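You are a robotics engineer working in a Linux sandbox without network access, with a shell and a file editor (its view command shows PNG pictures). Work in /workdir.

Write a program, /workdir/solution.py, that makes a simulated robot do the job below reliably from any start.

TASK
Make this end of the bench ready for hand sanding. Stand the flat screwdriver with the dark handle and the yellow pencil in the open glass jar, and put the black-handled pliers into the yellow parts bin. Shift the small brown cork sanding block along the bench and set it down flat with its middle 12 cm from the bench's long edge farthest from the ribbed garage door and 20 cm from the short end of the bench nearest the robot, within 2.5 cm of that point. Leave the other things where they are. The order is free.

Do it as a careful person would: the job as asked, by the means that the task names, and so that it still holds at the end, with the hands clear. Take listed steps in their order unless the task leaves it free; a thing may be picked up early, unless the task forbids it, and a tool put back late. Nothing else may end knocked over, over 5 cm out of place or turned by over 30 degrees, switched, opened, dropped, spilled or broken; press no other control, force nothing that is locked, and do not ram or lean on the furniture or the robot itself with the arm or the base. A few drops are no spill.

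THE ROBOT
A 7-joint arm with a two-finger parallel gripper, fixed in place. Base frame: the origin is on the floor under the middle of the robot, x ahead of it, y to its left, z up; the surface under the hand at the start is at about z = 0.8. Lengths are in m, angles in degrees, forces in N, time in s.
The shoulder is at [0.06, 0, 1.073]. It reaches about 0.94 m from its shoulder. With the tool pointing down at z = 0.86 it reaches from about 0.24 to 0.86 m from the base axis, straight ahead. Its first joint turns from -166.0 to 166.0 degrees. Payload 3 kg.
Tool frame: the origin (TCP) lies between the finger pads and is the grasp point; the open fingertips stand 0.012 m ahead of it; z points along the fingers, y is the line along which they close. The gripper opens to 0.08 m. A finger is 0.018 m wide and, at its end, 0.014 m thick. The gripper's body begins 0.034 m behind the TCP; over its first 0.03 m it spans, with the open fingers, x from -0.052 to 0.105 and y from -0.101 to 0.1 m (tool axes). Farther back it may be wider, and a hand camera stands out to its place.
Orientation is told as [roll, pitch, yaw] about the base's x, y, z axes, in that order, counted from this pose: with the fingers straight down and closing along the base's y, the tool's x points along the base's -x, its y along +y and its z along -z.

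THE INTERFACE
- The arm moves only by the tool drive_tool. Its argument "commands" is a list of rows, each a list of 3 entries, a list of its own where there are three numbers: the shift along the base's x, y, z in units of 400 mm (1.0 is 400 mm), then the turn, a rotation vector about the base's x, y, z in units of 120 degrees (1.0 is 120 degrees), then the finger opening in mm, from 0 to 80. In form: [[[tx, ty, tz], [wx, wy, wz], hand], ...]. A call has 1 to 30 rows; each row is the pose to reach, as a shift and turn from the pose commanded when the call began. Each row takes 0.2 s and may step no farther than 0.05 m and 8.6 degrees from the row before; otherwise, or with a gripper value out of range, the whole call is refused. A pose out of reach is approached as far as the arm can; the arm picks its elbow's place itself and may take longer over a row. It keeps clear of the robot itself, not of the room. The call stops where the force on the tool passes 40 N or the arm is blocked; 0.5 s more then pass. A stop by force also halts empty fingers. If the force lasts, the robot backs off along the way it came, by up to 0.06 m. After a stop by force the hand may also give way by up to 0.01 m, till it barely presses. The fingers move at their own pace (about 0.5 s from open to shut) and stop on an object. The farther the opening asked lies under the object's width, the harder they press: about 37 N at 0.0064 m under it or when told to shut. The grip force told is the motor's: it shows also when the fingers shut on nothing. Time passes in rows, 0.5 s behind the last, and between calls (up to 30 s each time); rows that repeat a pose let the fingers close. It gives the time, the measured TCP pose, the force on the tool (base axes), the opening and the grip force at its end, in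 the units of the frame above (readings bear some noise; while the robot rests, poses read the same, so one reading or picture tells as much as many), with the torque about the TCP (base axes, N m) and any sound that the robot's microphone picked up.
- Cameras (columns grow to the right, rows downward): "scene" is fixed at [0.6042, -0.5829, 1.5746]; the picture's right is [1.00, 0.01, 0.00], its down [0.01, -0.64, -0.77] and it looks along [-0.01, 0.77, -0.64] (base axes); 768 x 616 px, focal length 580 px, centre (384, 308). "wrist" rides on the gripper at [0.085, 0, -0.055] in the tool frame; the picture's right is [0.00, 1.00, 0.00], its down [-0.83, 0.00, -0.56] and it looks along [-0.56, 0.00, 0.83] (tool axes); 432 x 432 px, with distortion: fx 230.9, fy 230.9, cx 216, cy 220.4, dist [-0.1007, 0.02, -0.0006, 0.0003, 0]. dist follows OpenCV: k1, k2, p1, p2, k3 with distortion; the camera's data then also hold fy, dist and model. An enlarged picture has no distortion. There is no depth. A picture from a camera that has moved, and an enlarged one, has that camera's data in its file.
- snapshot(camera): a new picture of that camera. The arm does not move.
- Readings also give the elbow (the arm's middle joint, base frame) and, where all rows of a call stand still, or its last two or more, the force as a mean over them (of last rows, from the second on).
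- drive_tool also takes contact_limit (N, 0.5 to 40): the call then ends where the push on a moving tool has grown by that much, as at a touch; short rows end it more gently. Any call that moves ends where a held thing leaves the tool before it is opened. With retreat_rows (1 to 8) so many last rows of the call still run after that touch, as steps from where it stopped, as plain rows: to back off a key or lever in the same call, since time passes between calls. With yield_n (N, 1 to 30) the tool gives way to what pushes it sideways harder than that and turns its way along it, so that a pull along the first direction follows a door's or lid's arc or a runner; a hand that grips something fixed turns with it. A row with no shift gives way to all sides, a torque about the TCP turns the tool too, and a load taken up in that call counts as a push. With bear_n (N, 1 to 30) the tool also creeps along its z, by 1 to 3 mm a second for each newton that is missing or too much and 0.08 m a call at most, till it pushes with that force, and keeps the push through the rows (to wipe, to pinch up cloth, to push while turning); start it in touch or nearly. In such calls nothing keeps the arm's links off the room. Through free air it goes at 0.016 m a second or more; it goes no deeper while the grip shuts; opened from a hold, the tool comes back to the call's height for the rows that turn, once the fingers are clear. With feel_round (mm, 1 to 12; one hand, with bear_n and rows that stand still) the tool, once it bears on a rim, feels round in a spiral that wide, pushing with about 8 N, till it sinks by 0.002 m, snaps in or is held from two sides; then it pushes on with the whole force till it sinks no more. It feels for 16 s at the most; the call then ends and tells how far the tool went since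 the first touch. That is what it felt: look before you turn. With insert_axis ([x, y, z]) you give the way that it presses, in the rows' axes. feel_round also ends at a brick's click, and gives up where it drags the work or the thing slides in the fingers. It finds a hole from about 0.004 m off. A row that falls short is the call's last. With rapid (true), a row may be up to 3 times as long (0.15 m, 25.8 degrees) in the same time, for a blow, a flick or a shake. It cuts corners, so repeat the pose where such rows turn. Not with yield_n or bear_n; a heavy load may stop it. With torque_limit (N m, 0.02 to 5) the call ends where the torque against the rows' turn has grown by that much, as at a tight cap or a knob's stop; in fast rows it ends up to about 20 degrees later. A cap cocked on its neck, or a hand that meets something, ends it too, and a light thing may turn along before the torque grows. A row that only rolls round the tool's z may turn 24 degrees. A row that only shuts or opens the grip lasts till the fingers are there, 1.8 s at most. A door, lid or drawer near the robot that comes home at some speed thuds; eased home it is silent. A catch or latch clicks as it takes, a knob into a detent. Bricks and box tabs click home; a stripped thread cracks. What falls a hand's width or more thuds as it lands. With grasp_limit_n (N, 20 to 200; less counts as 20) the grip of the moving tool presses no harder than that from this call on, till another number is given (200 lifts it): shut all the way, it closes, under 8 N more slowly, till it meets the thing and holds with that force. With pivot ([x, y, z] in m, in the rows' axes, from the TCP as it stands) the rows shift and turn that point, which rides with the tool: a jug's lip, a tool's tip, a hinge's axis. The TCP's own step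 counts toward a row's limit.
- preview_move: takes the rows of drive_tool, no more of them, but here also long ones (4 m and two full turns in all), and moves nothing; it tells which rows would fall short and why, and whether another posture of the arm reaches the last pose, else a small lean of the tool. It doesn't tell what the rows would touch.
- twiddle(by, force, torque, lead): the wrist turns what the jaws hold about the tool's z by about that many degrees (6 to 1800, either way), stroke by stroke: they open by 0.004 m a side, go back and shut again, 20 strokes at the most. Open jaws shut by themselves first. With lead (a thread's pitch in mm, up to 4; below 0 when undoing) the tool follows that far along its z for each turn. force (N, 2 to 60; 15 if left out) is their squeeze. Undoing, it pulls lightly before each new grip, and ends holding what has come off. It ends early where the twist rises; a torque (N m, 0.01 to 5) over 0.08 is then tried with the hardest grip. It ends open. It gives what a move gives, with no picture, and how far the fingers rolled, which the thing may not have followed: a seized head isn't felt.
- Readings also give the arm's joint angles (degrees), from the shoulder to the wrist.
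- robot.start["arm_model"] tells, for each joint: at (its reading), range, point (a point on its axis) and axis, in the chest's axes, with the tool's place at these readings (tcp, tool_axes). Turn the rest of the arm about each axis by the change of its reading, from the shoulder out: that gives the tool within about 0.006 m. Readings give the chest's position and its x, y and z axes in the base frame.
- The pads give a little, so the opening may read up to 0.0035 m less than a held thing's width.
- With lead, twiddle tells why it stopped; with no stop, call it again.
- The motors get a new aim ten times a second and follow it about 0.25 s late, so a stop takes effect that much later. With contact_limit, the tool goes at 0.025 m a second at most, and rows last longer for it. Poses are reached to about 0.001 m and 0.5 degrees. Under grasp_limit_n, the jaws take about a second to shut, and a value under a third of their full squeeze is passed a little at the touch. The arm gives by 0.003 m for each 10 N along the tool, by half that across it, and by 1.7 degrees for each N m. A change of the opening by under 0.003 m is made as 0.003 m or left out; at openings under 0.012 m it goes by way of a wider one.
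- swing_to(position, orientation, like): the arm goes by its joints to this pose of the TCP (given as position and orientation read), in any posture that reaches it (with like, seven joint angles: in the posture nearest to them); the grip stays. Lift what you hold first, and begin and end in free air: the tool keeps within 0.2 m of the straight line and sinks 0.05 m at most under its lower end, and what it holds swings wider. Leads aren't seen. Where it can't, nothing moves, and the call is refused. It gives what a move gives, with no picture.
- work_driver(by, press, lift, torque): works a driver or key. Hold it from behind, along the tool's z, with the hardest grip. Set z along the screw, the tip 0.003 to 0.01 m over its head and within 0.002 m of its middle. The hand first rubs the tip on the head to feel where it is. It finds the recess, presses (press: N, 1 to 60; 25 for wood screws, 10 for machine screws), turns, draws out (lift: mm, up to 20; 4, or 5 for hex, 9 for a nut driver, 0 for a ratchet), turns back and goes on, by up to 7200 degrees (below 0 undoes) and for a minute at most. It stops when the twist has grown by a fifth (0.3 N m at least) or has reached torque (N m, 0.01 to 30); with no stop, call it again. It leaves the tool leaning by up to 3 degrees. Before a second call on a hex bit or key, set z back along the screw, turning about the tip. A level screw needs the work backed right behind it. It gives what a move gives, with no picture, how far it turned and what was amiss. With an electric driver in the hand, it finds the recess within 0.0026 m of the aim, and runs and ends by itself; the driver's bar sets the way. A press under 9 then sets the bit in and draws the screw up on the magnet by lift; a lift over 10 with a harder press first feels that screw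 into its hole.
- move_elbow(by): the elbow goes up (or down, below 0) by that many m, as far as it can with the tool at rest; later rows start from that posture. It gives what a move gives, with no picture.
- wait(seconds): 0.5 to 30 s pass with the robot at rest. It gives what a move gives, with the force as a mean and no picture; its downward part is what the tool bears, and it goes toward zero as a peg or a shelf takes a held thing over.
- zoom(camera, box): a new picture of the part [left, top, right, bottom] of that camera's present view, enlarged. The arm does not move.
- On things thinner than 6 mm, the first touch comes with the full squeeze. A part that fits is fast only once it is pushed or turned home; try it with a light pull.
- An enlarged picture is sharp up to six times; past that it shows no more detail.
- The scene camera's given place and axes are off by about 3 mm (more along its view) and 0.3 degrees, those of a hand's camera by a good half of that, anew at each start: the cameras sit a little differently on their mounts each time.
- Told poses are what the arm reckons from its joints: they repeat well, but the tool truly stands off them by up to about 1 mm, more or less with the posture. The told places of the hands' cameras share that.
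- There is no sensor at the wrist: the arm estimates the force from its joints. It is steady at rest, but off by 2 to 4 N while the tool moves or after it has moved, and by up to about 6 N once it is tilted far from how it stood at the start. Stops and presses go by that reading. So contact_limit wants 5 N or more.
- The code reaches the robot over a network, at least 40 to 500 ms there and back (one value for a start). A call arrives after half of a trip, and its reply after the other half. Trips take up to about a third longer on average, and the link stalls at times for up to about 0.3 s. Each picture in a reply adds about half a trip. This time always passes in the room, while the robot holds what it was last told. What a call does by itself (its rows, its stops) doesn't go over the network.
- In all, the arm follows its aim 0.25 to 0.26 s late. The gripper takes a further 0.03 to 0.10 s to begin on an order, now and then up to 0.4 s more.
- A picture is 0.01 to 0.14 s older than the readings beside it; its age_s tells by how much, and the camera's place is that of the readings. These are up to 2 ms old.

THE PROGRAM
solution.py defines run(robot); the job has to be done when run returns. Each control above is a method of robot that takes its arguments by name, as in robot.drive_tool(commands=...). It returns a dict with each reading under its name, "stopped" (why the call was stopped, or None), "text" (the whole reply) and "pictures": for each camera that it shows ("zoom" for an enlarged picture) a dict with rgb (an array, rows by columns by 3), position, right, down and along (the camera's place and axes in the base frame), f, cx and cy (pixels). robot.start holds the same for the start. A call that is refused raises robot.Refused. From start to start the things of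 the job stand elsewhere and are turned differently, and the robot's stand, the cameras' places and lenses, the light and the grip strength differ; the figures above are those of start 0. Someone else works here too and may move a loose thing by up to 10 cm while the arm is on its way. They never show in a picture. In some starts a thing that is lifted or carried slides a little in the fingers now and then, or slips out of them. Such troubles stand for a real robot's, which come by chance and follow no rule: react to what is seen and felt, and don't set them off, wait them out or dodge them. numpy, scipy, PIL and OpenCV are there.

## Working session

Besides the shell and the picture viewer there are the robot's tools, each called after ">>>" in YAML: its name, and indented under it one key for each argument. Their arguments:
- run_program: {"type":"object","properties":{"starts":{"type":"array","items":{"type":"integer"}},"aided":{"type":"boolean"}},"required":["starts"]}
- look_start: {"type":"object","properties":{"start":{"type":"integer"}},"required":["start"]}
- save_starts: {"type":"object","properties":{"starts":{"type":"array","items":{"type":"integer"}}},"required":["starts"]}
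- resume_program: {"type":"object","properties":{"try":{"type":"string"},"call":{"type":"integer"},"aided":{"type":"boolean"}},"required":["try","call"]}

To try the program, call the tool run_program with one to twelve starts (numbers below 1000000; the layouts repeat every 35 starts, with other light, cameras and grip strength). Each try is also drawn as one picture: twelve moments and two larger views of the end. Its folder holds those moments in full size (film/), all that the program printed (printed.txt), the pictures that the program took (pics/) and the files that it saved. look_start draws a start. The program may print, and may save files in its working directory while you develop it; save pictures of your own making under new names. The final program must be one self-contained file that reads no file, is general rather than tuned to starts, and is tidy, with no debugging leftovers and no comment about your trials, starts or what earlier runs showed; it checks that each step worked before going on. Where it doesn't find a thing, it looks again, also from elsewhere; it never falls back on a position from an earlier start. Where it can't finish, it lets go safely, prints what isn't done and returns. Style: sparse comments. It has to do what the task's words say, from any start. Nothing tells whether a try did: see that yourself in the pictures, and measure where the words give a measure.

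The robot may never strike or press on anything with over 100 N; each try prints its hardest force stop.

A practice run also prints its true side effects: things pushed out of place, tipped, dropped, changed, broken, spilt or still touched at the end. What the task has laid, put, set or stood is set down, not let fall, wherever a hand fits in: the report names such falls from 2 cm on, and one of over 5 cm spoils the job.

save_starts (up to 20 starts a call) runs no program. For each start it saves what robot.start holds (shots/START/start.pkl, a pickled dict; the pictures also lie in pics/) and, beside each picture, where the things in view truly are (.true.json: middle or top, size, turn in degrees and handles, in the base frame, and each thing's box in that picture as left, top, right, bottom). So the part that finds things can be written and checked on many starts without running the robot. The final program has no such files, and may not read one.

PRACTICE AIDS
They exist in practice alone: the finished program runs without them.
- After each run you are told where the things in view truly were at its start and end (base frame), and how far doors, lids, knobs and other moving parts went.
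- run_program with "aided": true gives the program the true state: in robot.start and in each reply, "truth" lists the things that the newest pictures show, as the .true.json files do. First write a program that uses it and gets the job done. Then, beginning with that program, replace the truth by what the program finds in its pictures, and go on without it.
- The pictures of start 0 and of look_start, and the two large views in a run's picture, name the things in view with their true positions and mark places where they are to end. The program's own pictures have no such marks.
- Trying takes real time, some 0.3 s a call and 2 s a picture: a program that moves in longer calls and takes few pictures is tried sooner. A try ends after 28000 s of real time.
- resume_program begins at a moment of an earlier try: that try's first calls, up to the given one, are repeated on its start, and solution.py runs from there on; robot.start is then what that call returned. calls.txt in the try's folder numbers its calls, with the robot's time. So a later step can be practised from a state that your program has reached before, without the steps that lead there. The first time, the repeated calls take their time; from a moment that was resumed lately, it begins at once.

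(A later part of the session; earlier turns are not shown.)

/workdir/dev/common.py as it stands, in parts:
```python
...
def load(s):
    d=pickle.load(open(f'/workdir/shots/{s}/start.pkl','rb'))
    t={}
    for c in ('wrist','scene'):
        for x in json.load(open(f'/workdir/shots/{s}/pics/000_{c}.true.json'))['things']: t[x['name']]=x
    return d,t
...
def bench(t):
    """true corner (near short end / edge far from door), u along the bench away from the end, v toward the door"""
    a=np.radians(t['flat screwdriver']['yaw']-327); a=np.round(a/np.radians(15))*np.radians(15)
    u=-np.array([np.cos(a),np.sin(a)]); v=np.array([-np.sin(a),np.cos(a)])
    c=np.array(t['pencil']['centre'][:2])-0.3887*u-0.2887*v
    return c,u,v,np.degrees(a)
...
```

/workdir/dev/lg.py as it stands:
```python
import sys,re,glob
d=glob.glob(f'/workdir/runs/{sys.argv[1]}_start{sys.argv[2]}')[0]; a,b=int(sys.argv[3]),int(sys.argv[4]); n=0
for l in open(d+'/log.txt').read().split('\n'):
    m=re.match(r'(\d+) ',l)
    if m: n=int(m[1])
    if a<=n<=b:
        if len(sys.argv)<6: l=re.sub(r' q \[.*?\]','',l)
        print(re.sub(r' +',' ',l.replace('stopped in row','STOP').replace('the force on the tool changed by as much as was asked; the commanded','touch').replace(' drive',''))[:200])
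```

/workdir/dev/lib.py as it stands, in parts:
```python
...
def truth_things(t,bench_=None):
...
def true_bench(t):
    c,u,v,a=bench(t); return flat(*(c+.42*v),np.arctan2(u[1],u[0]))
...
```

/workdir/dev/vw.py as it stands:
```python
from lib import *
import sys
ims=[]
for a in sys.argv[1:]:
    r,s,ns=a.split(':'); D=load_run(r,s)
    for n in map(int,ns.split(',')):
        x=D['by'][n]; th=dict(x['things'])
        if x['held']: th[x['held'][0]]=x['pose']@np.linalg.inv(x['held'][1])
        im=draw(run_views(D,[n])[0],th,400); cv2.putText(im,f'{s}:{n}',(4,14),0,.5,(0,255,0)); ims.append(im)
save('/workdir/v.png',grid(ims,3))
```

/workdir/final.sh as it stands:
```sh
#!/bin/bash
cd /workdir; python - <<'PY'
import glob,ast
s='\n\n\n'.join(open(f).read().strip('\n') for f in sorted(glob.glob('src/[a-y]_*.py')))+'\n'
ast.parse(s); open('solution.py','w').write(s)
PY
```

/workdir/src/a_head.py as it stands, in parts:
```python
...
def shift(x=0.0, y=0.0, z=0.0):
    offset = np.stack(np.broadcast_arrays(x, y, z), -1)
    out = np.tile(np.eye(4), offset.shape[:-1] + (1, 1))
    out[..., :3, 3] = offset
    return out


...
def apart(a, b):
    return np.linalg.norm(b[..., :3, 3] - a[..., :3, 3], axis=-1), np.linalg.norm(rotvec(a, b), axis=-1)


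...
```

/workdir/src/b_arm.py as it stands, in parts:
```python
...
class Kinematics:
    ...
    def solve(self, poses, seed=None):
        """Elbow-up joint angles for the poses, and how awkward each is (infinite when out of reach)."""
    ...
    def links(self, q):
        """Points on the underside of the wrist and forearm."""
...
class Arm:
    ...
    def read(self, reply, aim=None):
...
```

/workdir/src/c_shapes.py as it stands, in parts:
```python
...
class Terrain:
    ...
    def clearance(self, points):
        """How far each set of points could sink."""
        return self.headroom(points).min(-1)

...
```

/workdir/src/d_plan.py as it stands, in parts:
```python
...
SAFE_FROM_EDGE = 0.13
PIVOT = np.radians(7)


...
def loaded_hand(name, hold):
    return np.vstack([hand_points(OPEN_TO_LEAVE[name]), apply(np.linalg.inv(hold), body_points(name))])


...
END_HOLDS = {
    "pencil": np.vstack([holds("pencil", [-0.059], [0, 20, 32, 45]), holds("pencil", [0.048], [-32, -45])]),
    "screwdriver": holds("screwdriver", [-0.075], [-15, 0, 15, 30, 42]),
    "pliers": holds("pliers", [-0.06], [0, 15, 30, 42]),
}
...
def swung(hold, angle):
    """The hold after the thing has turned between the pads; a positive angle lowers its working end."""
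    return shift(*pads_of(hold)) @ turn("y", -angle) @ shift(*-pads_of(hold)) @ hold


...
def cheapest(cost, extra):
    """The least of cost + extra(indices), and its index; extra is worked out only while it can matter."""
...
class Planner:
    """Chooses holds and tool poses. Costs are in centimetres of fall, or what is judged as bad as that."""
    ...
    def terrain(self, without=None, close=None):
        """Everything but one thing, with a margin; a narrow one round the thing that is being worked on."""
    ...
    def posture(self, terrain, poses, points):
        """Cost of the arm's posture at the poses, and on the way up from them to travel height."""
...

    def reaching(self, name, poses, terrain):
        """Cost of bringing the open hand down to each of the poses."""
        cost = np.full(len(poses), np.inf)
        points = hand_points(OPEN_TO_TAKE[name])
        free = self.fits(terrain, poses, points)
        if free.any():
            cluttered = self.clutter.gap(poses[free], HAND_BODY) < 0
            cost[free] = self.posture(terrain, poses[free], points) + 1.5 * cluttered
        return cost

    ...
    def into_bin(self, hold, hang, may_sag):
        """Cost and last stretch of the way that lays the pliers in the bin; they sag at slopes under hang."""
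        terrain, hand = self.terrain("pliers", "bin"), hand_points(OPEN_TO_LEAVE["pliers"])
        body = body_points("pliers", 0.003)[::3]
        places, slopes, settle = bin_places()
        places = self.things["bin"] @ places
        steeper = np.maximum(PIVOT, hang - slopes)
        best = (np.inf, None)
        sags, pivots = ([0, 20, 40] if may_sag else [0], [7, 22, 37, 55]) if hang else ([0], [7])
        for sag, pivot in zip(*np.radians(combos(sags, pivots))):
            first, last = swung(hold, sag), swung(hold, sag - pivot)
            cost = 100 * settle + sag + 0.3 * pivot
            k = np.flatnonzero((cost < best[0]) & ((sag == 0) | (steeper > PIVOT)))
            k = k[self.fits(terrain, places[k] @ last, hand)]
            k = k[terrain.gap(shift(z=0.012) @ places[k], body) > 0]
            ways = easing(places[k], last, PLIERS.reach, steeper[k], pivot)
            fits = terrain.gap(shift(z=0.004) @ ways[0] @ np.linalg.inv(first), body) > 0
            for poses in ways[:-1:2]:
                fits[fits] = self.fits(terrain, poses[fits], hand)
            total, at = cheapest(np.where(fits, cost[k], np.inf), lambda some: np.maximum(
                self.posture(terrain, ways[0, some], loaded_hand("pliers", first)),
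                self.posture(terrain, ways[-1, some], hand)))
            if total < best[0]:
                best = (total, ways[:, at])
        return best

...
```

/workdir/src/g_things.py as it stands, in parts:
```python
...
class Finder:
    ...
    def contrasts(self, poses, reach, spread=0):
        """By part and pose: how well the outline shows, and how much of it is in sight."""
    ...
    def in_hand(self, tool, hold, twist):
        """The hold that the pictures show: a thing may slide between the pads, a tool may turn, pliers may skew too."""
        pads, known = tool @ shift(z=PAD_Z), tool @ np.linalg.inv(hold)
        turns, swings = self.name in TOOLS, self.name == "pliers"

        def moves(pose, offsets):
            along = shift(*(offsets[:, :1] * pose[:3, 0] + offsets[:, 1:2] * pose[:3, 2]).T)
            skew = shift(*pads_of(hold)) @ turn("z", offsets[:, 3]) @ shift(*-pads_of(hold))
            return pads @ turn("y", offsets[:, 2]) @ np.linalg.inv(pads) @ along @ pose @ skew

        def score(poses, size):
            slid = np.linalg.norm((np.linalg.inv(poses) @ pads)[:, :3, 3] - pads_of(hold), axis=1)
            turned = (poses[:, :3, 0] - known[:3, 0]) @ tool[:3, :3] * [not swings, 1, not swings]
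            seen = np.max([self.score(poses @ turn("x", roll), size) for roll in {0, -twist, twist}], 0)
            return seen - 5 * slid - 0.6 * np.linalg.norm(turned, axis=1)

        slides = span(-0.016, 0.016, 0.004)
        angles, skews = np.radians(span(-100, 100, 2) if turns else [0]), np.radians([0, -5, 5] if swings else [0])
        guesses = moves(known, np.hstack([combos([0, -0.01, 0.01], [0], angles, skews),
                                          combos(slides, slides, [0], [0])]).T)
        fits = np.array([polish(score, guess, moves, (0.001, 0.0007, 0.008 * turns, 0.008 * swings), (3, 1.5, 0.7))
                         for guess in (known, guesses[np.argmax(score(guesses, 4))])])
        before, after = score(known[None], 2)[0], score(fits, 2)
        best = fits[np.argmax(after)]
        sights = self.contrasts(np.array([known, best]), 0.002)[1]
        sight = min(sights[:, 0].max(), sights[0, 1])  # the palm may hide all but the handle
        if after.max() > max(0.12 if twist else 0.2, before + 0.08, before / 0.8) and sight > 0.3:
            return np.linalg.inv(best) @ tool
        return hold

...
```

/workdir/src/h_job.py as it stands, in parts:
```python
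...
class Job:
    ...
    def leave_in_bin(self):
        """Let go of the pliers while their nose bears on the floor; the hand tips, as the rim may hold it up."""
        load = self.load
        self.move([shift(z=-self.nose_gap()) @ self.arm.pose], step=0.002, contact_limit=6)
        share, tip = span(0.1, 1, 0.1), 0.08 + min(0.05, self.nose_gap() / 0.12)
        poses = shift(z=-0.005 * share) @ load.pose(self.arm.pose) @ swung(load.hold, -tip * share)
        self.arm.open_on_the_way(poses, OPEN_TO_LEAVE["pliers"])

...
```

```bash
cd /workdir/dev; python sum.py 080
```

```text
080_start103 SURVEY T:pen 
    ##28  op 0.0 pencil t90 inhand [-49.  10. 157.] stopped in row 6: the held thing left the tool; the commanded pose is now the measured one 
    
    !!29 PRINT pencil: the pencil slipped out of the fingers
    ASIDE SURVEY T:pen P (g0 l1) {66 [45 -0 43] 32 -> [45 -0 46] 33} C 0.71 T:pli P {93 [50 0 38] 30 -> [45 -1 46] 38} (g0 l1) {104 [45 -1 46] 38 -> [56 -1 25] 14} C 1.72 T:scr {127 [-73  0 22] 162 -> [-72  0 28] 160} P (g0 l1) C 0.64 T:blo L {165 [ 7 -0 16] -30 -> [ 8 -0 13] -30} (g0 l8)  cpu 82 MB 240
080_start113 SURVEY T:pen P (g0 l0) C 0.57 0.7 T:pli {62 [41 0 48] 42 -> [ 5 0 64] 79} P (g0 l1) {70 [ 5 0 64] 79 -> [43 -0 47] 37} <70 parts bin 6> C 3.11 T:scr P (g0 l1) C 0.73 T:blo L (g0 l8)  cpu 45 MB 233
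080_start121 SURVEY T:pen L (g0 l8) T:pen P (g0 l1) C 0.62 0.62 T:pli <83 pliers 14> 
    ##87  op 0.0 pliers t1 inhand [49. -8. 20.] stopped in row 3: the held thing left the tool; the commanded pose is now the measured one 
    
    !!88 PRINT pliers: the pliers slipped out of the fingers
    ASIDE SURVEY T:pli 
    ##116  op 0.0 pliers t1 inhand [21. -7. 20.] stopped in row 11: the held thing left the tool; the commanded pose is now the measured on 
    
    !!117 PRINT pliers: the pliers slipped out of the fingers
    ASIDE SURVEY T:pli L (g0 l9) T:pli P (g0 l1) C 0.92 4.09 T:scr P (g0 l1) C 0.38 T:blo L (g0 l8)  cpu 112 MB 253
080_start134 SURVEY T:pen L (g0 l8) T:pen P (g0 l0) C 0.41 0.75 T:pli L (g0 l9) T:pli P (g0 l5) C 1.75 T:scr P (g0 l1) C 0.48 T:blo L (g0 l8)  cpu 72 MB 228
080_start146 SURVEY T:pen L (g0 l8) T:pen P (g0 l0) C 0.74 T:pli L (g0 l8) T:pli 
    ##125  op 0.0 pliers t176 inhand [ 43. -78. 161.] stopped in row 7: the held thing left the tool; the commanded pose is now the measured one 
    
    !!126 PRINT pliers: the pliers slipped out of the fingers
    ASIDE SURVEY T:pli 
    !!137 PRINT pliers: found no way to bring the pliers into the bin
    ASIDE SURVEY T:pli 
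    !!149 PRINT pliers: found no way to bring the pliers into the bin
    ASIDE SURVEY T:scr {176 [11 -0 3] 3 -> [11 -0 -1] -0} L (g0 l8) T:scr 
    ##202  op 0.0 screwdriver t5 inhand [ 18.   0. 110.] stopped in row 4: the held thing left the tool; the commanded pose is now the measured one 
    
    !!203 PRINT screwdriver: the screwdriver slipped out of the fingers
    ASIDE SURVEY T:scr P (g0 l19) C 0.57 drag <258 pliers 85> SURVEY T:pli L (g0 l8) T:pli P (g0 l2) C 2.61 T:blo {350 [-0 0 18] -180 -> [-5 0 35] -180} L (g0 l24)  cpu 194 MB 303
080_start153 SURVEY T:pen L {31 [-0 -0 10] -0 -> [-5 -0 9] 1} (g0 l8) T:pen {56 [35 0 53] 45 -> [31 0 61] 51} P (g0 l2) C 0.74 T:pli {91 [50 -0 38] 30 -> [49 -2 35] 27} P (g0 l10) C 1.58 T:scr 
    ##122  op 0.0 screwdriver t5 inhand [ -3.   4. 160.] stopped in row 7: the held thing left the tool; the commanded pose is now the measured one 
    
    !!123 PRINT screwdriver: the screwdriver slipped out of the fingers
    ASIDE SURVEY T:scr P {153 [65 0 42] 33 -> [67 0 45] 34} (g0 l1) C 0.48 T:blo {183 [-0 0 19] 0 -> [ 1 0 36] 0} L (g0 l27)  cpu 76 MB 255
080_start169 SURVEY T:pen L (g0 l8) T:pen P (g0 l0) C 0.7 T:pli {92 [11 -0 6] 180 -> [10 -0 3] -173} L (g0 l8) T:pli P (g0 l1) {128 [41 0 48] 42 -> [46 -1 43] 35} C 1.17 4.52 T:scr P {156 [72 0 22] 18 -> [73 0 20] 17} (g0 l1) C 0.53 T:blo L (g0 l8)  cpu 77 MB 234
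080_start174 SURVEY T:pen L (g0 l8) T:pen P (g0 l1) C 0.59 0.6 T:pli 
    ##90  op 0.0 pliers t42 inhand [ 87. -27. 130.] stopped in row 7: the held thing left the tool; the commanded pose is now the measured one 
    
    !!91 PRINT pliers: the pliers slipped out of the fingers
    ASIDE SURVEY T:pli P {126 [-38  0 32] 150 -> [-36 -0 29] 150} (g0 l1) {131 [-36 -0 29] 150 -> [-39 -0 22] 159} <131 parts bin 10> C 4.07 T:scr P {156 [65 -0 41] 33 -> [67 -0 40] 32} (g0 l7) C 0.53 T:blo L (g0 l8)  cpu 82 MB 247
080_start179 SURVEY T:pen L (g0 l8) T:pen P (g0 l0) C 0.65 0.64 T:pli <92 flat screwdr 3> 
    ##93  op 0.0 pliers t161 inhand [-108.   88.  129.] stopped in row 8: the held thing left the tool; the commanded pose is now the measured one 
    <93 flat screwdr 4> 
    !!94 PRINT pliers: the pliers slipped out of the fingers
    ASIDE SURVEY T:pli {123 [30 -0 39] 42 -> [ 4 1 51] 74} P (g0 l1) {133 [ 4 1 51] 74 -> [32 1 35] 38} C 0.78 4.18 T:scr P {163 [-65  0 42] 147 -> [-66  0 40] 148} (g0 l1) C 0.6 T:blo L (g0 l8)  cpu 90 MB 248
080_start240 SURVEY T:pen P 
    ##32  op 0.0 pencil t90 inhand [-60. -85. 210.] stopped in row 9: the held thing left the tool; the commanded pose is now the measured one 
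    
    !!33 PRINT pencil: the pencil slipped out of the fingers
    ASIDE SURVEY T:pen 
    ##59  op 0.0 pencil t90 inhand [-23.  -0. 113.] stopped in row 5: the held thing left the tool; the commanded pose is now the measured one 
    
    !!60 PRINT pencil: the pencil slipped out of the fingers
    ASIDE SURVEY T:pen P (g0 l0) C 0.84 T:pli 
    ##118  op 0.0 pliers t1 inhand [32. -1. 44.] stopped in row 6: the held thing left the tool; the commanded pose is now the measured one 
    
    !!119 PRINT pliers: the pliers slipped out of the fingers
    ASIDE SURVEY T:pli 
    ##148  op 0.0445 pliers t1 inhand [12. -1. 42.] stopped in row 6: the held thing left the tool; the commanded pose is now the measured one 
    
    !!149 PRINT pliers: the pliers slipped out of the fingers
    ASIDE SURVEY T:pli P (g0 l1) {188 [30 -0 38] 42 -> [34 -0 34] 34} C 3.42 T:scr P (g0 l0) C 0.53 T:blo L (g0 l8)  cpu 163 MB 278
080_start246 SURVEY T:pen L (g0 l8) T:pen P (g0 l1) C 0.76 T:pli L {101 [-11  0  6] 0 -> [-10 -0  4] -3} (g0 l8) T:pli P {132 [-50 -0 38] 150 -> [-42  1 39] 146} (g0 l1) {140 [-42  1 39] 146 -> [-53  1 20] 168} <140 parts bin 26> 
    ##144  op 0.0655 pliers t1 inhand [-68.   5.  93.] stopped in row 8: the arm was blocked (forearm on something outside); the commanded pose i 
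    C 3.64 T:scr {162 [75 -0 2] 3 -> [71 -0 8] 6} P (g0 l6) C 0. 0.58 T:blo L (g0 l8)  cpu 59 MB 234
080_start253 SURVEY T:pen P (g0 l0) C 0.68 T:pli 
    ##57  op 0.0126 pliers t1 inhand [29.  7. 63.] stopped in row 3: the held thing left the tool; the commanded pose is now the measured one 
    
    !!58 PRINT pliers: the pliers slipped out of the fingers
    ASIDE SURVEY T:pli {86 [31 0 39] 42 -> [-36  0 34] 132} P 
    !!86 PRINT pliers: found no way into the bin with this hold
    ASIDE L {91 [-36  0 34] 132 -> [-31  2 38] 124} 
    ##108  op 0.0 pliers t6 inhand [-63.   6.  80.] stopped in row 15: the held thing left the tool; the commanded pose is now the measured on 
    SURVEY T:pli {137 [30 0 39] 42 -> [ 6 -1 49] 72} P <144 parts bin 5> (g0 l6) {146 [ 6 -1 49] 72 -> [21 -1 44] 52} C 2.88 T:scr P (g0 l1) C 0.63 T:blo L (g0 l8)  cpu 110 MB 251
```

```bash
cd /workdir/dev; python lg.py 080 246 126 150 | cut -c1-260; grep -n "^14[0-6] " ../runs/080_start246/log.txt | cut -c1-200; python vw.py 080:246:134,135,138,139,140,141 2>&1 | tail -1; grep -n "snapshot\|zoom" ../runs/080_start246/calls.txt | sed -n '55,75p'
```

```text
126 275.4 [0.656, 0.395, 0.831] F -4.3 op 0.0544 pliers t0 inhand [-49. -9. 39.] 
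127 277.9 [0.646, 0.434, 0.83] F -2.3 op 0.0544 pliers t1 inhand [-49. -8. 39.] 
128 279.1 [0.646, 0.434, 0.849] F -3.4 op 0.0544 pliers t1 inhand [-49. -9. 39.] 
129 282.4 [0.64, 0.43, 1.091] F -3.8 op 0.0544 pliers t1 inhand [-48. -9. 39.] 
 hold pliers [-50. -0. 38.] 150 -> [-50. -0. 38.] 150
== put_in cpu 49
132 289.8 [0.329, 0.814, 1.123] F -3.0 op 0.0544 pliers t73 inhand [-47. -8. 42.] 
 see bin [0.382 0.847 0.8 ] -172 err [0. 1.] [0.59]
 hold pliers [-50. -0. 38.] 150 -> [-42. 1. 39.] 146
135 292.7 [0.356, 0.808, 1.118] F -3.1 op 0.0544 pliers t70 inhand [-47. -8. 43.] 
136 294.9 [0.356, 0.808, 0.98] F -2.9 op 0.0544 pliers t71 inhand [-47. -8. 44.] 
137 296.8 [0.356, 0.808, 0.954] F -1.5 op 0.0544 pliers t71 inhand [-46. -8. 44.] 
138 300.2 [0.366, 0.821, 0.944] F 0.4 op 0.0544 pliers t66 inhand [-50. -8. 39.] STOP 14: touch po 
139 301.7 [0.366, 0.821, 0.944] F 2.7 op 0.0544 pliers t65 inhand [-50. -8. 39.] 
140 304.3 [0.376, 0.833, 0.936] F 3.3 op 0.0544 pliers t58 inhand [-52. -8. 32.] 
 put pliers: cost 0 left 0.001
 see bin [0.382 0.846 0.8 ] -172 err [-0. 1.] [0.67]
 hold pliers [-42. 1. 39.] 146 -> [-53. 1. 20.] 168
 MOVED parts bin [0.382, 0.845, 0.863] [0.366, 0.824, 0.863] -82.0 -81.0 tilt 0
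143 307.7 [0.376, 0.833, 0.917] F 0.8 op 0.0544 pliers t45 inhand [-56. -7. 20.] 
144 309.9 [0.373, 0.837, 0.926] F 0.3 op 0.0655 pliers t1 inhand [-68. 5. 93.] STOP 8: the arm was blocked (forearm on something outside); the commanded pose i 
145 311.4 [0.373, 0.837, 0.926] F 0.1 op 0.0655 
146 312.7 [0.373, 0.837, 0.944] F -1.9 op 0.0655 
147 314.0 [0.373, 0.837, 1.003] F -1.4 op 0.0655 
== confirm pliers cpu 50
 see bin [0.367 0.825 0.8 ] -171 err [0. 0.] [0.61]
 dark share 3.64
== take screwdriver cpu 50
150 320.3 [0.366, 0.503, 0.992] F 0.1 op 0.0497 
 see screwdriver [0.429 0.463 0.812] -33 err [-2. -1.] [0.47]
131:140 drive 304.3 [0.376, 0.833, 0.936] q [58, 65, 22, 53, -38, 32, -140] F 3.3 op 0.0544 pliers t58 inhand [-52.  -8.  32.]  
136:143 drive 307.7 [0.376, 0.833, 0.917] q [58, 66, 22, 52, -39, 31, -140] F 0.8 op 0.0544 pliers t45 inhand [-56.  -7.  20.]  
137:144 drive 309.9 [0.373, 0.837, 0.926] q [59, 65, 20, 54, -41, 26, -136] F 0.3 op 0.0655 pliers t1 inhand [-68.   5.  93.] stopped in row 8: the arm was blocked (forearm on something outside); the 
138:145 drive 311.4 [0.373, 0.837, 0.926] q [59, 65, 20, 54, -41, 26, -136] F 0.1 op 0.0655   
139:146 drive 312.7 [0.373, 0.837, 0.944] q [58, 63, 20, 54, -40, 28, -137] F -1.9 op 0.0655   
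KeyError: 135
118:118 259.1 s snapshot
119:119 259.3 s zoom
123:123 270.2 s snapshot
124:124 270.5 s zoom
130:130 282.6 s snapshot
131:131 282.8 s zoom
133:133 289.9 s snapshot
134:134 290.2 s zoom
141:141 304.5 s snapshot
142:142 304.7 s zoom
148:148 314.1 s snapshot
149:149 314.3 s zoom
151:151 320.5 s snapshot
152:152 320.7 s zoom
154:154 328.0 s snapshot
155:155 328.2 s zoom
158:158 334.2 s snapshot
159:159 334.4 s zoom
163:163 341.4 s snapshot
164:164 341.6 s zoom
167:167 347.1 s snapshot
```

```bash
cd /workdir/dev; python vw.py 080:246:130,133,134,141,142,149
```

```text
(no output)
```

View /workdir/v.png

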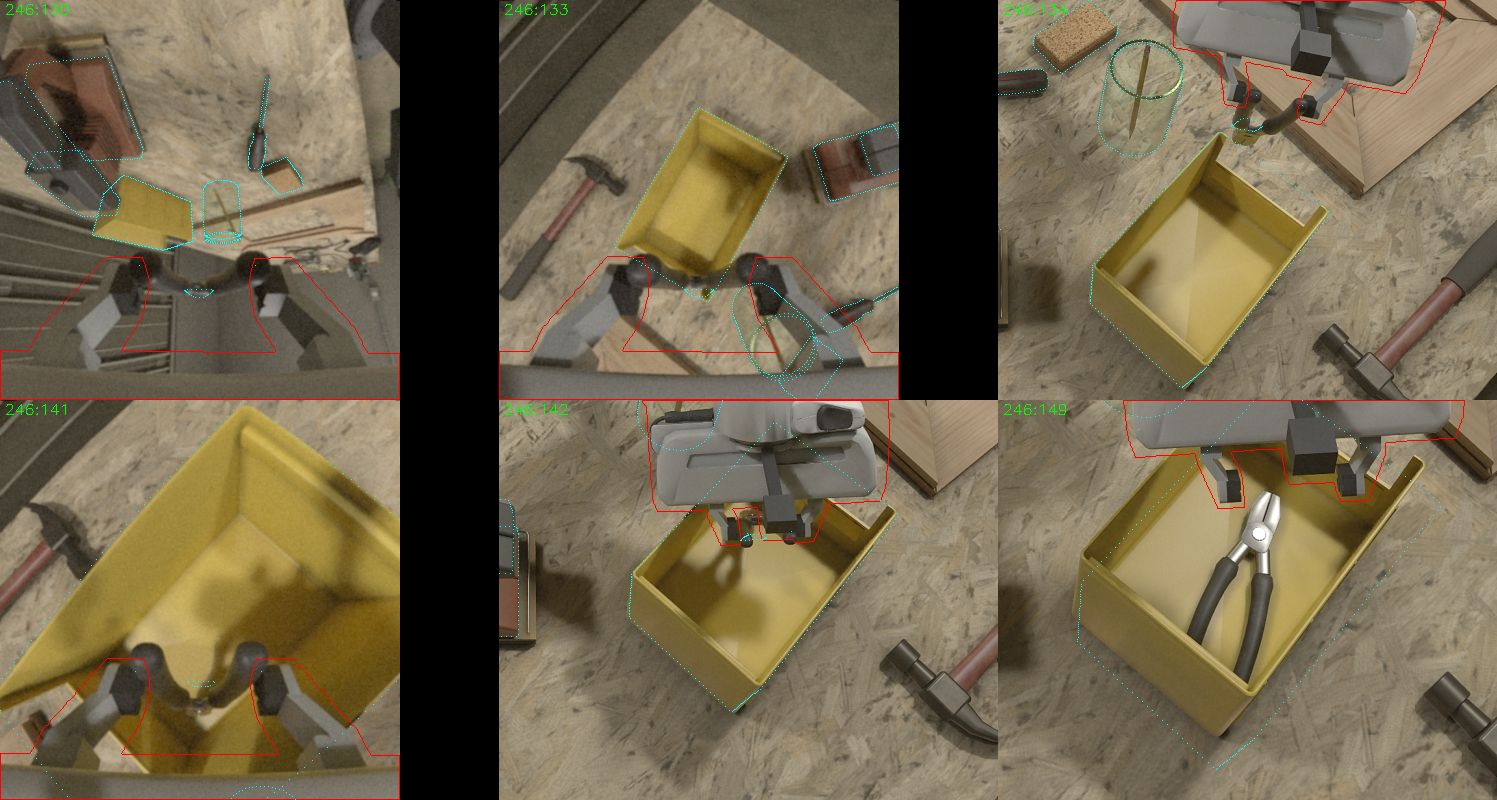

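```bash
cd /workdir; python - <<'E'
def sub(f,a,b):
    s=open(f).read(); assert s.count(a)==1,(f,a,s.count(a)); open(f,'w').write(s.replace(a,b))
sub('src/g_things.py','''        sights = self.contrasts(np.array([known, best]), 0.002)[1]
        sight = min(sights[:, 0].max(), sights[0, 1])  # the palm may hide all but the handle
''','''        sights = self.contrasts(np.array([known, best]), 0.002)[1][0]  # the palm may hide all but the handle
        sight = sights[1] if swings and apart(known, best)[1] > 0.6 else sights.min()
''')
E
cd dev; cat > t_links.py <<'E'
import sys
from lib import *
part=int(sys.argv[1])
for s in range(part,35,2):
    st,t=load(s)[:2]; K=Kinematics(st); pl=Planner(K); pl.bench=true_bench(t); pl.things.update(truth_things(t,bench(t)))
    pl.things.pop('pencil',None); T=pl.terrain('pliers','bin'); o=[]
    for h in END_HOLDS['pliers']:
        c,w=pl.into_bin(h,0,False)
        if w is None or np.isinf(c): o.append('      -      '); continue
        P=w[-1]@np.linalg.inv(swung(h,-PIVOT)); end=shift(z=-.005)@w[-1]@np.linalg.inv(h)@swung(h,-.08)
        q,_=K.solve(np.array([w[-1],end])); cl=T.clearance(K.links(q))
        o.append('%4.1f %3.0f>%3.0f '%(c,*(1000*cl)))
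    print('%2d'%s,'|'.join(o),flush=True)
E
(python t_links.py 0 > /tmp/m0 & python t_links.py 1 > /tmp/m1; wait); sort -n /tmp/m0 /tmp/m1
```

```text
 0       -      |      -      | 8.7  29>123 |      -      | 7.9  27> 21 | 9.3  96>100 | 8.5  54> 49 | 8.5  66> 48 
 1       -      |      -      |      -      |      -      | 8.9  47>  5 |10.1  70> 59 | 9.2  65> 52 | 9.2  65> 52 
 2  9.5 114> 96 |12.7  96> 67 | 7.6 120>149 |12.1 139>126 | 7.6  85> 83 | 7.2  45> 10 | 7.6  64> 60 | 7.5  62> 26 
 3  9.4 112>101 |      -      | 8.4  30>123 |12.3  27>-42 | 7.7 196> 66 |10.0 164>152 | 8.5 102> 54 | 8.5 102> 54 
 4  8.7 126>120 |10.5 110> 91 | 7.2 108>114 | 8.0  58> 46 | 6.2 134>126 | 5.9 104> 88 | 6.0 124>123 | 6.0 120>103 
 5  9.8 136>115 |      -      | 7.2  37> 23 | 7.8  44> 33 | 6.2  78> 66 | 6.2  78> 66 | 6.6 113>111 | 6.6 113>111 
 6  9.6 107>101 |      -      | 7.6  37> 22 |      -      | 8.0  56> 40 | 9.5  31>148 | 8.5  66> 52 | 8.5  91> 80 
 7       -      |      -      | 7.2  49> -7 | 8.2  41> 31 | 7.3  62> 51 | 7.3  55> 18 | 8.0  83> 74 | 8.0  76> 42 
 8  9.5 103>100 |12.5 117>100 | 7.3  88> 79 | 8.1 156>127 | 5.9 145>139 | 5.9 145>139 | 5.9 135>103 | 5.9 135>103 
 9       -      |      -      |      -      |      -      |10.2 143>122 |10.2 143>122 |      -      |      -      
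10  9.0 110>100 |      -      | 8.0 147>132 |13.0  26>-83 | 8.1  88>174 | 9.7  34> 18 | 8.7  80> 69 | 8.7  80> 69 
11  9.3  21> 10 |11.3  25> 12 | 7.4  16>  7 | 8.2  36> 15 | 5.9  93> 78 | 5.9  93> 78 | 5.9 125>127 | 5.9 119>105 
12  9.3 110> 98 |10.8  45> 57 | 7.9 107> 96 | 8.2  46> 29 | 7.7  81> 52 | 6.8 101> 94 | 7.9 115> 90 | 7.7 117>112 
13 10.4  61> 91 |11.3  64> 92 | 8.7 157>144 | 8.6  37> 24 | 7.4  63> 44 | 7.4  63> 44 | 8.1  89> 71 | 8.1  89> 71 
14  8.9 143>130 |10.6 125>110 | 7.3  18>  3 | 8.5  75>101 | 6.4  84> 72 | 6.2 112>110 | 6.3 100> 90 | 6.3 104>103 
15       -      |      -      | 8.0  53> 25 | 8.3  23> 11 | 7.6  41> 22 | 6.9  70> 60 | 7.9  77> 66 | 7.7  91> 72 
16 10.1 101> 97 |      -      | 7.6  26> 10 |      -      | 8.2  60> 47 |      -      | 9.0 146>143 | 9.0  75> 60 
17  9.0 112>105 |10.8  76> 89 | 7.4  33> 15 | 7.8  77> 60 | 6.5  87> 65 | 6.2  87> 79 | 6.5 118>116 | 7.0 118>116 
18  8.9 121>112 |      -      | 7.2  75> 56 | 9.8  38> 18 | 7.6 121> 68 | 7.4 100>130 | 8.3 145> 99 | 8.1 123> 84 
19  9.1 120>103 |10.5  51> 34 | 7.3 102> 90 | 8.5  49> 76 | 6.8  96> 70 | 6.0  90>110 | 6.2 116>107 | 6.6 114>110 
20 10.6  62> 49 |10.7  39> 32 | 8.0  24>  5 | 7.8  49> 33 | 6.9  92> 82 | 6.9  92> 82 | 7.9  98> 87 | 7.7 101>108 
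21       -      |      -      | 8.6 155>141 |12.7  81>-37 | 7.7 104>103 | 8.5  31> -4 | 8.1  82> 81 | 8.1  82> 81 
22  8.7 135>117 |10.4  78> 99 | 7.2  99> 71 | 7.8  84> 71 | 5.9 128>122 | 5.9  92> 77 | 5.9 124>121 | 5.9 121>121 
23  9.1  18> -0 |      -      | 7.2  29> 14 | 7.9  26> 11 | 6.1 100> 88 | 6.1 100> 88 | 6.3 124>122 | 6.3 124>122 
24  9.3 110>105 |      -      | 8.6  23> 91 |12.5  48> 37 | 7.4  63> 43 | 8.4  34> 12 | 8.1  88> 70 | 8.1  88> 70 
25       -      |      -      | 8.1  57> 43 |      -      | 8.5  24>-11 |10.4  21>-10 | 8.9  53> 20 | 8.9  53> 20 
26  8.9  34> 28 |      -      | 7.2  35> 40 |11.6  30> 21 | 7.6  93> 82 | 8.5  49> 39 | 8.4  98> 90 | 8.4  98> 90 
27       -      |      -      | 7.9  17>  4 |      -      | 8.5  38> 25 |11.5 172>162 | 9.0  46> 30 | 9.0  64> 50 
28       -      |      -      |10.2  16>  5 |12.4  24> 15 | 8.3  57> 44 | 8.7  29> 13 | 8.9  79> 69 | 8.5  63> 49 
29  8.9 133>118 |10.7  78>102 | 7.4 116>107 | 7.8  86> 79 | 6.2 143>138 | 5.9 105> 86 | 5.9 140>138 | 5.9 135>120 
30  8.6 121>103 |10.3 118> 76 | 7.1 141>113 | 7.7 140>112 | 5.9 134>127 | 5.9 134>127 | 5.9 121>129 | 5.9 121>129 
31  8.8 125>121 |10.6 111> 94 | 7.5 114>104 | 7.8  80> 71 | 6.5 108> 74 | 5.9 105> 86 | 6.3 125>137 | 6.7 136>122 
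32  8.9 124>114 |11.8 110> 96 | 7.2 158>142 | 9.6  85>128 | 7.5  94> 92 | 7.8 133>147 | 8.0  87> 83 | 7.8 121> 73 
33  9.1 132>120 |      -      | 7.3  93> 85 | 7.8  72> 57 | 6.1  92> 78 | 6.1  92> 78 | 6.4 142>126 | 6.4 142>126 
34  8.9 123>111 |11.7 111> 96 | 7.2 162>146 |10.6  87>129 | 7.5 101> 99 | 8.0 134>116 | 7.8  98> 96 | 7.8 123> 75 
```

```bash
cd /workdir; python - <<'E'
def sub(f,a,b):
    s=open(f).read(); assert s.count(a)==1,(f,a,s.count(a)); open(f,'w').write(s.replace(a,b))
sub('src/d_plan.py','''PIVOT = np.radians(7)
''','''PIVOT, RELEASE_TIP = np.radians([7, 4.6])
''')
sub('src/d_plan.py','''    def reaching(self, name, poses, terrain):
''','''    def forearm_risk(self, terrain, poses):
        links = self.kinematics.links(self.kinematics.solve(poses)[0])
        return 50 * np.clip(0.045 - terrain.clearance(links), 0, 0.08)

    def reaching(self, name, poses, terrain):
''')
sub('src/d_plan.py','''            total, at = cheapest(np.where(fits, cost[k], np.inf), lambda some: np.maximum(
                self.posture(terrain, ways[0, some], loaded_hand("pliers", first)),
                self.posture(terrain, ways[-1, some], hand)))
''','''            tipped = places[k] @ swung(last, -RELEASE_TIP)
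            total, at = cheapest(np.where(fits, cost[k], np.inf), lambda some: np.maximum(
                self.posture(terrain, ways[0, some], loaded_hand("pliers", first)),
                self.posture(terrain, ways[-1, some], hand)) + self.forearm_risk(terrain, tipped[some]))
''')
sub('src/h_job.py','0.08 + min(0.05','RELEASE_TIP + min(0.05')
E
cd dev; (python t_links.py 0 > /tmp/m0 & python t_links.py 1 > /tmp/m1; wait); sort -n /tmp/m0 /tmp/m1
```

```text
 0       -      |      -      | 8.7  29>123 |      -      | 8.9  27> 21 | 9.3  96>100 | 8.5  54> 49 | 8.5  66> 48 
 1       -      |      -      |      -      |      -      |10.1  70> 59 |10.1  70> 59 | 9.2  65> 52 | 9.2  65> 52 
 2  9.5 114> 96 |12.7  96> 67 | 7.6 120>149 |12.1 139>126 | 7.6  85> 83 | 8.4  44> 27 | 7.6  64> 60 | 7.6  68> 48 
 3  9.4 112>101 |      -      | 8.4  30>123 |16.3  27>-42 | 7.7 196> 66 |10.0 164>152 | 8.5 102> 54 | 8.5 102> 54 
 4  8.7 126>120 |10.5 110> 91 | 7.2 108>114 | 8.0  58> 46 | 6.2 134>126 | 5.9 104> 88 | 6.0 124>123 | 6.0 120>103 
 5  9.8 136>115 |      -      | 7.3  41> 64 | 8.2  44> 33 | 6.2  78> 66 | 6.2  78> 66 | 6.6 113>111 | 6.6 113>111 
 6  9.6 107>101 |      -      | 8.5  37> 22 |      -      | 8.0  56> 40 | 9.5  31>148 | 8.5  66> 52 | 8.5  91> 80 
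 7       -      |      -      | 7.2  78> 47 | 8.7  41> 31 | 7.3  62> 51 | 7.3  62> 51 | 8.0  83> 74 | 8.0  76> 42 
 8  9.5 103>100 |12.5 117>100 | 7.3  88> 79 | 8.1 156>127 | 5.9 145>139 | 5.9 145>139 | 5.9 135>103 | 5.9 135>103 
 9       -      |      -      |      -      |      -      |10.2 143>122 |10.2 143>122 |      -      |      -      
10  9.0 110>100 |      -      | 8.0 147>132 |17.0  26>-83 | 8.1  88>174 |10.0 132>130 | 8.7  80> 69 | 8.7  80> 69 
11 10.4  53> 44 |12.7  25> 12 | 8.7  58> 48 | 8.9  59> 38 | 5.9  93> 78 | 5.9  93> 78 | 5.9 125>127 | 5.9 119>105 
12  9.3 110> 98 |10.8  45> 57 | 7.9 107> 96 | 8.7  46> 29 | 7.7  81> 52 | 6.8 101> 94 | 7.9 115> 90 | 7.7 117>112 
13 10.4  61> 91 |11.3  64> 92 | 8.7 157>144 | 9.4  37> 24 | 7.4  63> 44 | 7.4  63> 44 | 8.1  89> 71 | 8.1  89> 71 
14  8.9 143>130 |10.6 125>110 | 7.4 114>104 | 8.5  75>101 | 6.4  84> 72 | 6.2 112>110 | 6.3 100> 90 | 6.3 104>103 
15       -      |      -      | 8.7  58> 48 | 9.8  23> 11 | 7.8  57> 45 | 6.9  70> 60 | 7.9  77> 66 | 7.7  91> 72 
16 10.1 101> 97 |      -      | 7.9  82> 40 |      -      | 8.2  60> 47 |      -      | 9.0 146>143 | 9.0  75> 60 
17  9.0 112>105 |10.8  76> 89 | 8.5 141>134 | 7.8  77> 60 | 6.5  87> 65 | 6.2  87> 79 | 6.5 118>116 | 7.0 118>116 
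18  8.9 121>112 |      -      | 7.2  75> 56 |10.9  38> 18 | 7.6 121> 68 | 7.4 100>130 | 8.3 145> 99 | 8.1 123> 84 
19  9.1 120>103 |10.7  62> 48 | 7.3 102> 90 | 8.5  49> 76 | 6.8  96> 70 | 6.0  90>110 | 6.2 116>107 | 6.6 114>110 
20 10.6  62> 49 |11.2  39> 32 | 8.2 132>132 | 7.9  76> 51 | 6.9  92> 82 | 6.9  92> 82 | 7.9  98> 87 | 7.7 101>108 
21       -      |      -      | 8.6 155>141 |16.6  81>-37 | 7.7 104>103 | 9.6 122>125 | 8.1  82> 81 | 8.1  82> 81 
22  8.7 135>117 |10.4  78> 99 | 7.2  99> 71 | 7.8  84> 71 | 5.9 128>122 | 5.9  92> 77 | 5.9 124>121 | 5.9 121>121 
23 11.1  18> -0 |      -      | 7.6  77> 63 | 9.4  26> 11 | 6.1 100> 88 | 6.1 100> 88 | 6.3 124>122 | 6.3 124>122 
24  9.3 110>105 |      -      | 8.6  23> 91 |12.6  48> 37 | 7.4  63> 43 | 9.3  66> 57 | 8.1  88> 70 | 8.1  88> 70 
25       -      |      -      | 8.1  57> 43 |      -      | 8.6  71> 66 |11.6 182>166 | 9.0  56> 40 | 9.0  56> 40 
26  9.5  63> 57 |      -      | 7.3  35> 40 |11.7 143>144 | 7.6  93> 82 | 8.6  49> 39 | 8.4  98> 90 | 8.4  98> 90 
27       -      |      -      | 9.7  17>  4 |      -      | 8.6  49> 38 |11.5 172>162 | 9.2  64> 50 | 9.0  64> 50 
28       -      |      -      |10.6  52> 39 |13.7  24> 15 | 8.3  57> 44 |10.1  29> 13 | 8.9  79> 69 | 8.5  63> 49 
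29  8.9 133>118 |10.7  78>102 | 7.4 116>107 | 7.8  86> 79 | 6.2 143>138 | 5.9 105> 86 | 5.9 140>138 | 5.9 135>120 
30  8.6 121>103 |10.3 118> 76 | 7.1 141>113 | 7.7 140>112 | 5.9 134>127 | 5.9 134>127 | 5.9 121>129 | 5.9 121>129 
31  8.8 125>121 |10.6 111> 94 | 7.5 114>104 | 7.8  80> 71 | 6.5 108> 74 | 5.9 105> 86 | 6.3 125>137 | 6.7 136>122 
32  8.9 124>114 |11.8 110> 96 | 7.2 158>142 | 9.6  85>128 | 7.5  94> 92 | 7.8 133>147 | 8.0  87> 83 | 7.8 121> 73 
33  9.1 132>120 |      -      | 7.3  93> 85 | 7.8  72> 57 | 6.1  92> 78 | 6.1  92> 78 | 6.4 142>126 | 6.4 142>126 
34  8.9 123>111 |11.7 111> 96 | 7.2 162>146 |10.6  87>129 | 7.5 101> 99 | 8.0 134>116 | 7.8  98> 96 | 7.8 123> 75 
```

```bash
cd /workdir/dev; python lg.py 080 253 84 112 | cut -c1-220; python lg.py 080 253 136 152 | cut -c1-220;  python lg.py 080 121 80 90 | cut -c1-220; python lg.py 080 121 110 118 | cut -c1-220; python lg.py 080 240 142 150 | cut -c1-220
```

```text
84 221.5 [0.327, 0.241, 0.816] F -0.4 op 0.0546 
85 223.0 [0.327, 0.24, 0.835] F -1.8 op 0.0546 pliers t1 inhand [31. 7. 40.] 
86 226.3 [0.327, 0.24, 1.078] F -0.9 op 0.0549 pliers t67 inhand [-28. 7. 55.] 
 hold pliers [31. 0. 39.] 42 -> [-36. 0. 34.] 132
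== put_in cpu 67
PRINT pliers: found no way into the bin with this hold
== put_aside cpu 68
== lay cpu 68
89 229.9 [0.327, 0.241, 1.097] F 0.2 op 0.0542 pliers t92 inhand [-50. 4. 42.] 
90 230.8 [0.327, 0.24, 1.116] F -1.1 op 0.0542 pliers t92 inhand [-49. 4. 41.] 
91 232.5 [0.266, 0.216, 1.116] F 0.3 op 0.0542 pliers t92 inhand [-49. 4. 42.] 
 hold pliers [-36. 0. 34.] 132 -> [-31. 2. 38.] 124
94 239.3 [0.328, 0.154, 1.115] F -0.7 op 0.0542 pliers t91 inhand [-49. 4. 42.] 
 hold pliers [-31. 2. 38.] 124 -> [-31. 2. 38.] 124
97 247.9 [0.328, 0.154, 0.951] F -1.8 op 0.0542 pliers t91 inhand [-49. 4. 42.] 
98 249.6 [0.327, 0.158, 0.951] F 0.1 op 0.0542 pliers t89 inhand [-47. 5. 44.] STOP 4: touch pos 
99 251.2 [0.328, 0.159, 0.951] F 3.0 op 0.0542 pliers t89 inhand [-47. 5. 44.] 
100 253.1 [0.326, 0.165, 0.951] F 3.9 op 0.0542 pliers t85 inhand [-45. 6. 47.] STOP 5: touch pos 
101 254.7 [0.326, 0.165, 0.951] F 5.5 op 0.0542 pliers t86 inhand [-45. 5. 47.] 
102 257.4 [0.324, 0.18, 0.949] F -2.7 op 0.0539 pliers t79 inhand [-39. 7. 50.] STOP 10: touch po 
103 259.0 [0.325, 0.18, 0.949] F -2.3 op 0.0539 pliers t79 inhand [-39. 6. 50.] 
104 261.3 [0.323, 0.191, 0.946] F 1.9 op 0.0539 pliers t74 inhand [-34. 7. 52.] STOP 8: touch pos 
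105 262.9 [0.323, 0.192, 0.946] F 6.8 op 0.0539 pliers t74 inhand [-34. 7. 52.] 
106 267.6 [0.317, 0.224, 0.932] F -2.7 op 0.0539 pliers t59 inhand [-20. 8. 56.] STOP 19: touch po 
107 269.2 [0.317, 0.224, 0.932] F -2.7 op 0.0539 pliers t59 inhand [-20. 8. 57.] 
108 272.7 [0.313, 0.243, 0.913] F -0.7 op 0.0 pliers t6 inhand [-63. 6. 80.] STOP 15: the held thing left the tool; the commanded pose is now the measured on 
109 274.3 [0.313, 0.243, 0.913] F -0.9 op 0.0 pliers t1 inhand [-65. 5. 83.] 
110 275.8 [0.313, 0.243, 0.929] F -0.5 op 0.0 
111 277.3 [0.313, 0.242, 0.996] F -0.9 op 0.0 
== survey cpu 69
112 283.9 [0.646, 0.344, 1.207] F -0.7 op 0.0 
136 352.6 [0.305, 0.285, 0.835] F -0.6 op 0.0549 pliers t9 inhand [26. 7. 45.] 
137 356.0 [0.305, 0.285, 1.078] F -2.1 op 0.0549 pliers t32 inhand [ 7. 7. 55.] 
 hold pliers [30. 0. 39.] 42 -> [ 6. -1. 49.] 72
== put_in cpu 99
140 363.2 [0.735, -0.087, 1.091] F -2.3 op 0.0549 pliers t54 inhand [ 3. 7. 57.] 
 see bin [ 0.726 -0.075 0.8 ] 146 err [-11. 7.] [0.46]
 hold pliers [ 6. -1. 49.] 72 -> [ 6. -1. 49.] 72
143 367.0 [0.734, -0.087, 0.96] F -1.3 op 0.0549 pliers t54 inhand [ 4. 7. 57.] 
144 369.1 [0.734, -0.086, 0.931] F -2.2 op 0.0549 pliers t54 inhand [ 3. 7. 56.] 
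 MOVED parts bin [0.737, -0.082, 0.862] [0.739, -0.087, 0.863] 56.0 56.0 tilt 0
145 373.8 [0.726, -0.068, 0.909] F 0.0 op 0.0549 pliers t43 inhand [23. 7. 47.] STOP 19: touch po 
146 375.4 [0.725, -0.068, 0.908] F -0.4 op 0.0549 pliers t43 inhand [23. 7. 48.] 
 put pliers: cost 0 left 0.006
 see bin [ 0.741 -0.084 0.8 ] 144 err [2. 3.] [0.59]
 hold pliers [ 6. -1. 49.] 72 -> [21. -1. 44.] 52
149 378.5 [0.724, -0.068, 0.902] F 0.6 op 0.0549 pliers t39 inhand [25. 7. 46.] 
150 381.3 [0.725, -0.069, 0.896] F -0.4 op 0.0658 pliers t1 inhand [11. 6. 86.] 
151 382.9 [0.725, -0.068, 0.896] F -0.3 op 0.0658 
152 384.3 [0.724, -0.069, 0.916] F -1.7 op 0.0658 
81 172.5 [0.187, -0.348, 0.825] F 0.8 op 0.0766 
82 176.8 [0.188, -0.348, 0.812] F 1.6 op 0.0762 STOP 18: touch po 
83 177.6 [0.188, -0.348, 0.814] F 0.8 op 0.0766 
 see pliers [ 0.152 -0.388 0.808] 29 err [-5. 6.] [0.37]
 MOVED pliers [0.157, -0.394, 0.808] [0.149, -0.382, 0.808] 29.0 31.0 tilt 1
86 182.8 [0.188, -0.349, 0.814] F 1.1 op 0.0234 
87 184.2 [0.187, -0.348, 0.828] F -0.1 op 0.0 pliers t1 inhand [49. -8. 20.] STOP 3: the held thing left the tool; the commanded pose is now the measured one 
88 185.6 [0.187, -0.348, 0.828] F -0.1 op 0.0 pliers t1 inhand [49. -8. 20.] 
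PRINT pliers: the pliers slipped out of the fingers
== put_aside cpu 42
89 186.9 [0.188, -0.348, 0.846] F -0.3 op 0.0 
90 189.2 [0.188, -0.349, 0.992] F 0.7 op 0.0 
== survey cpu 43
110 249.9 [0.152, -0.368, 0.812] F 0.7 op 0.0759 STOP 18: touch po 
111 250.7 [0.153, -0.367, 0.813] F 0.5 op 0.0759 
 see pliers [ 0.143 -0.374 0.808] 31 err [-6. 6.] [0.45]
114 254.7 [0.153, -0.368, 0.813] F 1.2 op 0.0475 
115 256.0 [0.154, -0.368, 0.828] F -1.0 op 0.0475 pliers t1 inhand [10. -8. 6.] 
116 258.6 [0.199, -0.342, 0.828] F 0.5 op 0.0 pliers t1 inhand [21. -7. 20.] STOP 11: the held thing left the tool; the commanded pose is now the measured on 
117 260.0 [0.199, -0.342, 0.828] F 0.4 op 0.0 pliers t1 inhand [21. -7. 20.] 
PRINT pliers: the pliers slipped out of the fingers
== put_aside cpu 69
118 261.3 [0.199, -0.342, 0.847] F 0.2 op 0.0 
142 402.5 [0.286, 0.379, 0.815] F 1.3 op 0.076 STOP 16: touch po 
143 403.6 [0.286, 0.379, 0.816] F -0.4 op 0.076 
 see pliers [0.331 0.361 0.808] -21 err [1. 8.] [0.56]
146 406.9 [0.286, 0.379, 0.816] F -0.7 op 0.0546 
147 408.5 [0.286, 0.378, 0.831] F -4.5 op 0.0546 pliers t1 inhand [32. 7. 40.] 
148 410.4 [0.3, 0.355, 0.831] F -1.0 op 0.0445 pliers t1 inhand [12. -1. 42.] STOP 6: the held thing left the tool; the commanded pose is now the measured one 
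149 412.0 [0.3, 0.355, 0.832] F -1.6 op 0.0 pliers t1 inhand [12. -1. 42.] 
PRINT pliers: the pliers slipped out of the fingers
== put_aside cpu 123
150 413.5 [0.3, 0.354, 0.849] F -2.1 op 0.0 
```

```bash
cd /workdir; ./final.sh; awk 'length>120' solution.py | head; wc -l solution.py; cp solution.py /tmp/solution_081.py; rm -rf /tmp/src_081; cp -r src /tmp/src_081
```

```text
2022 solution.py
```

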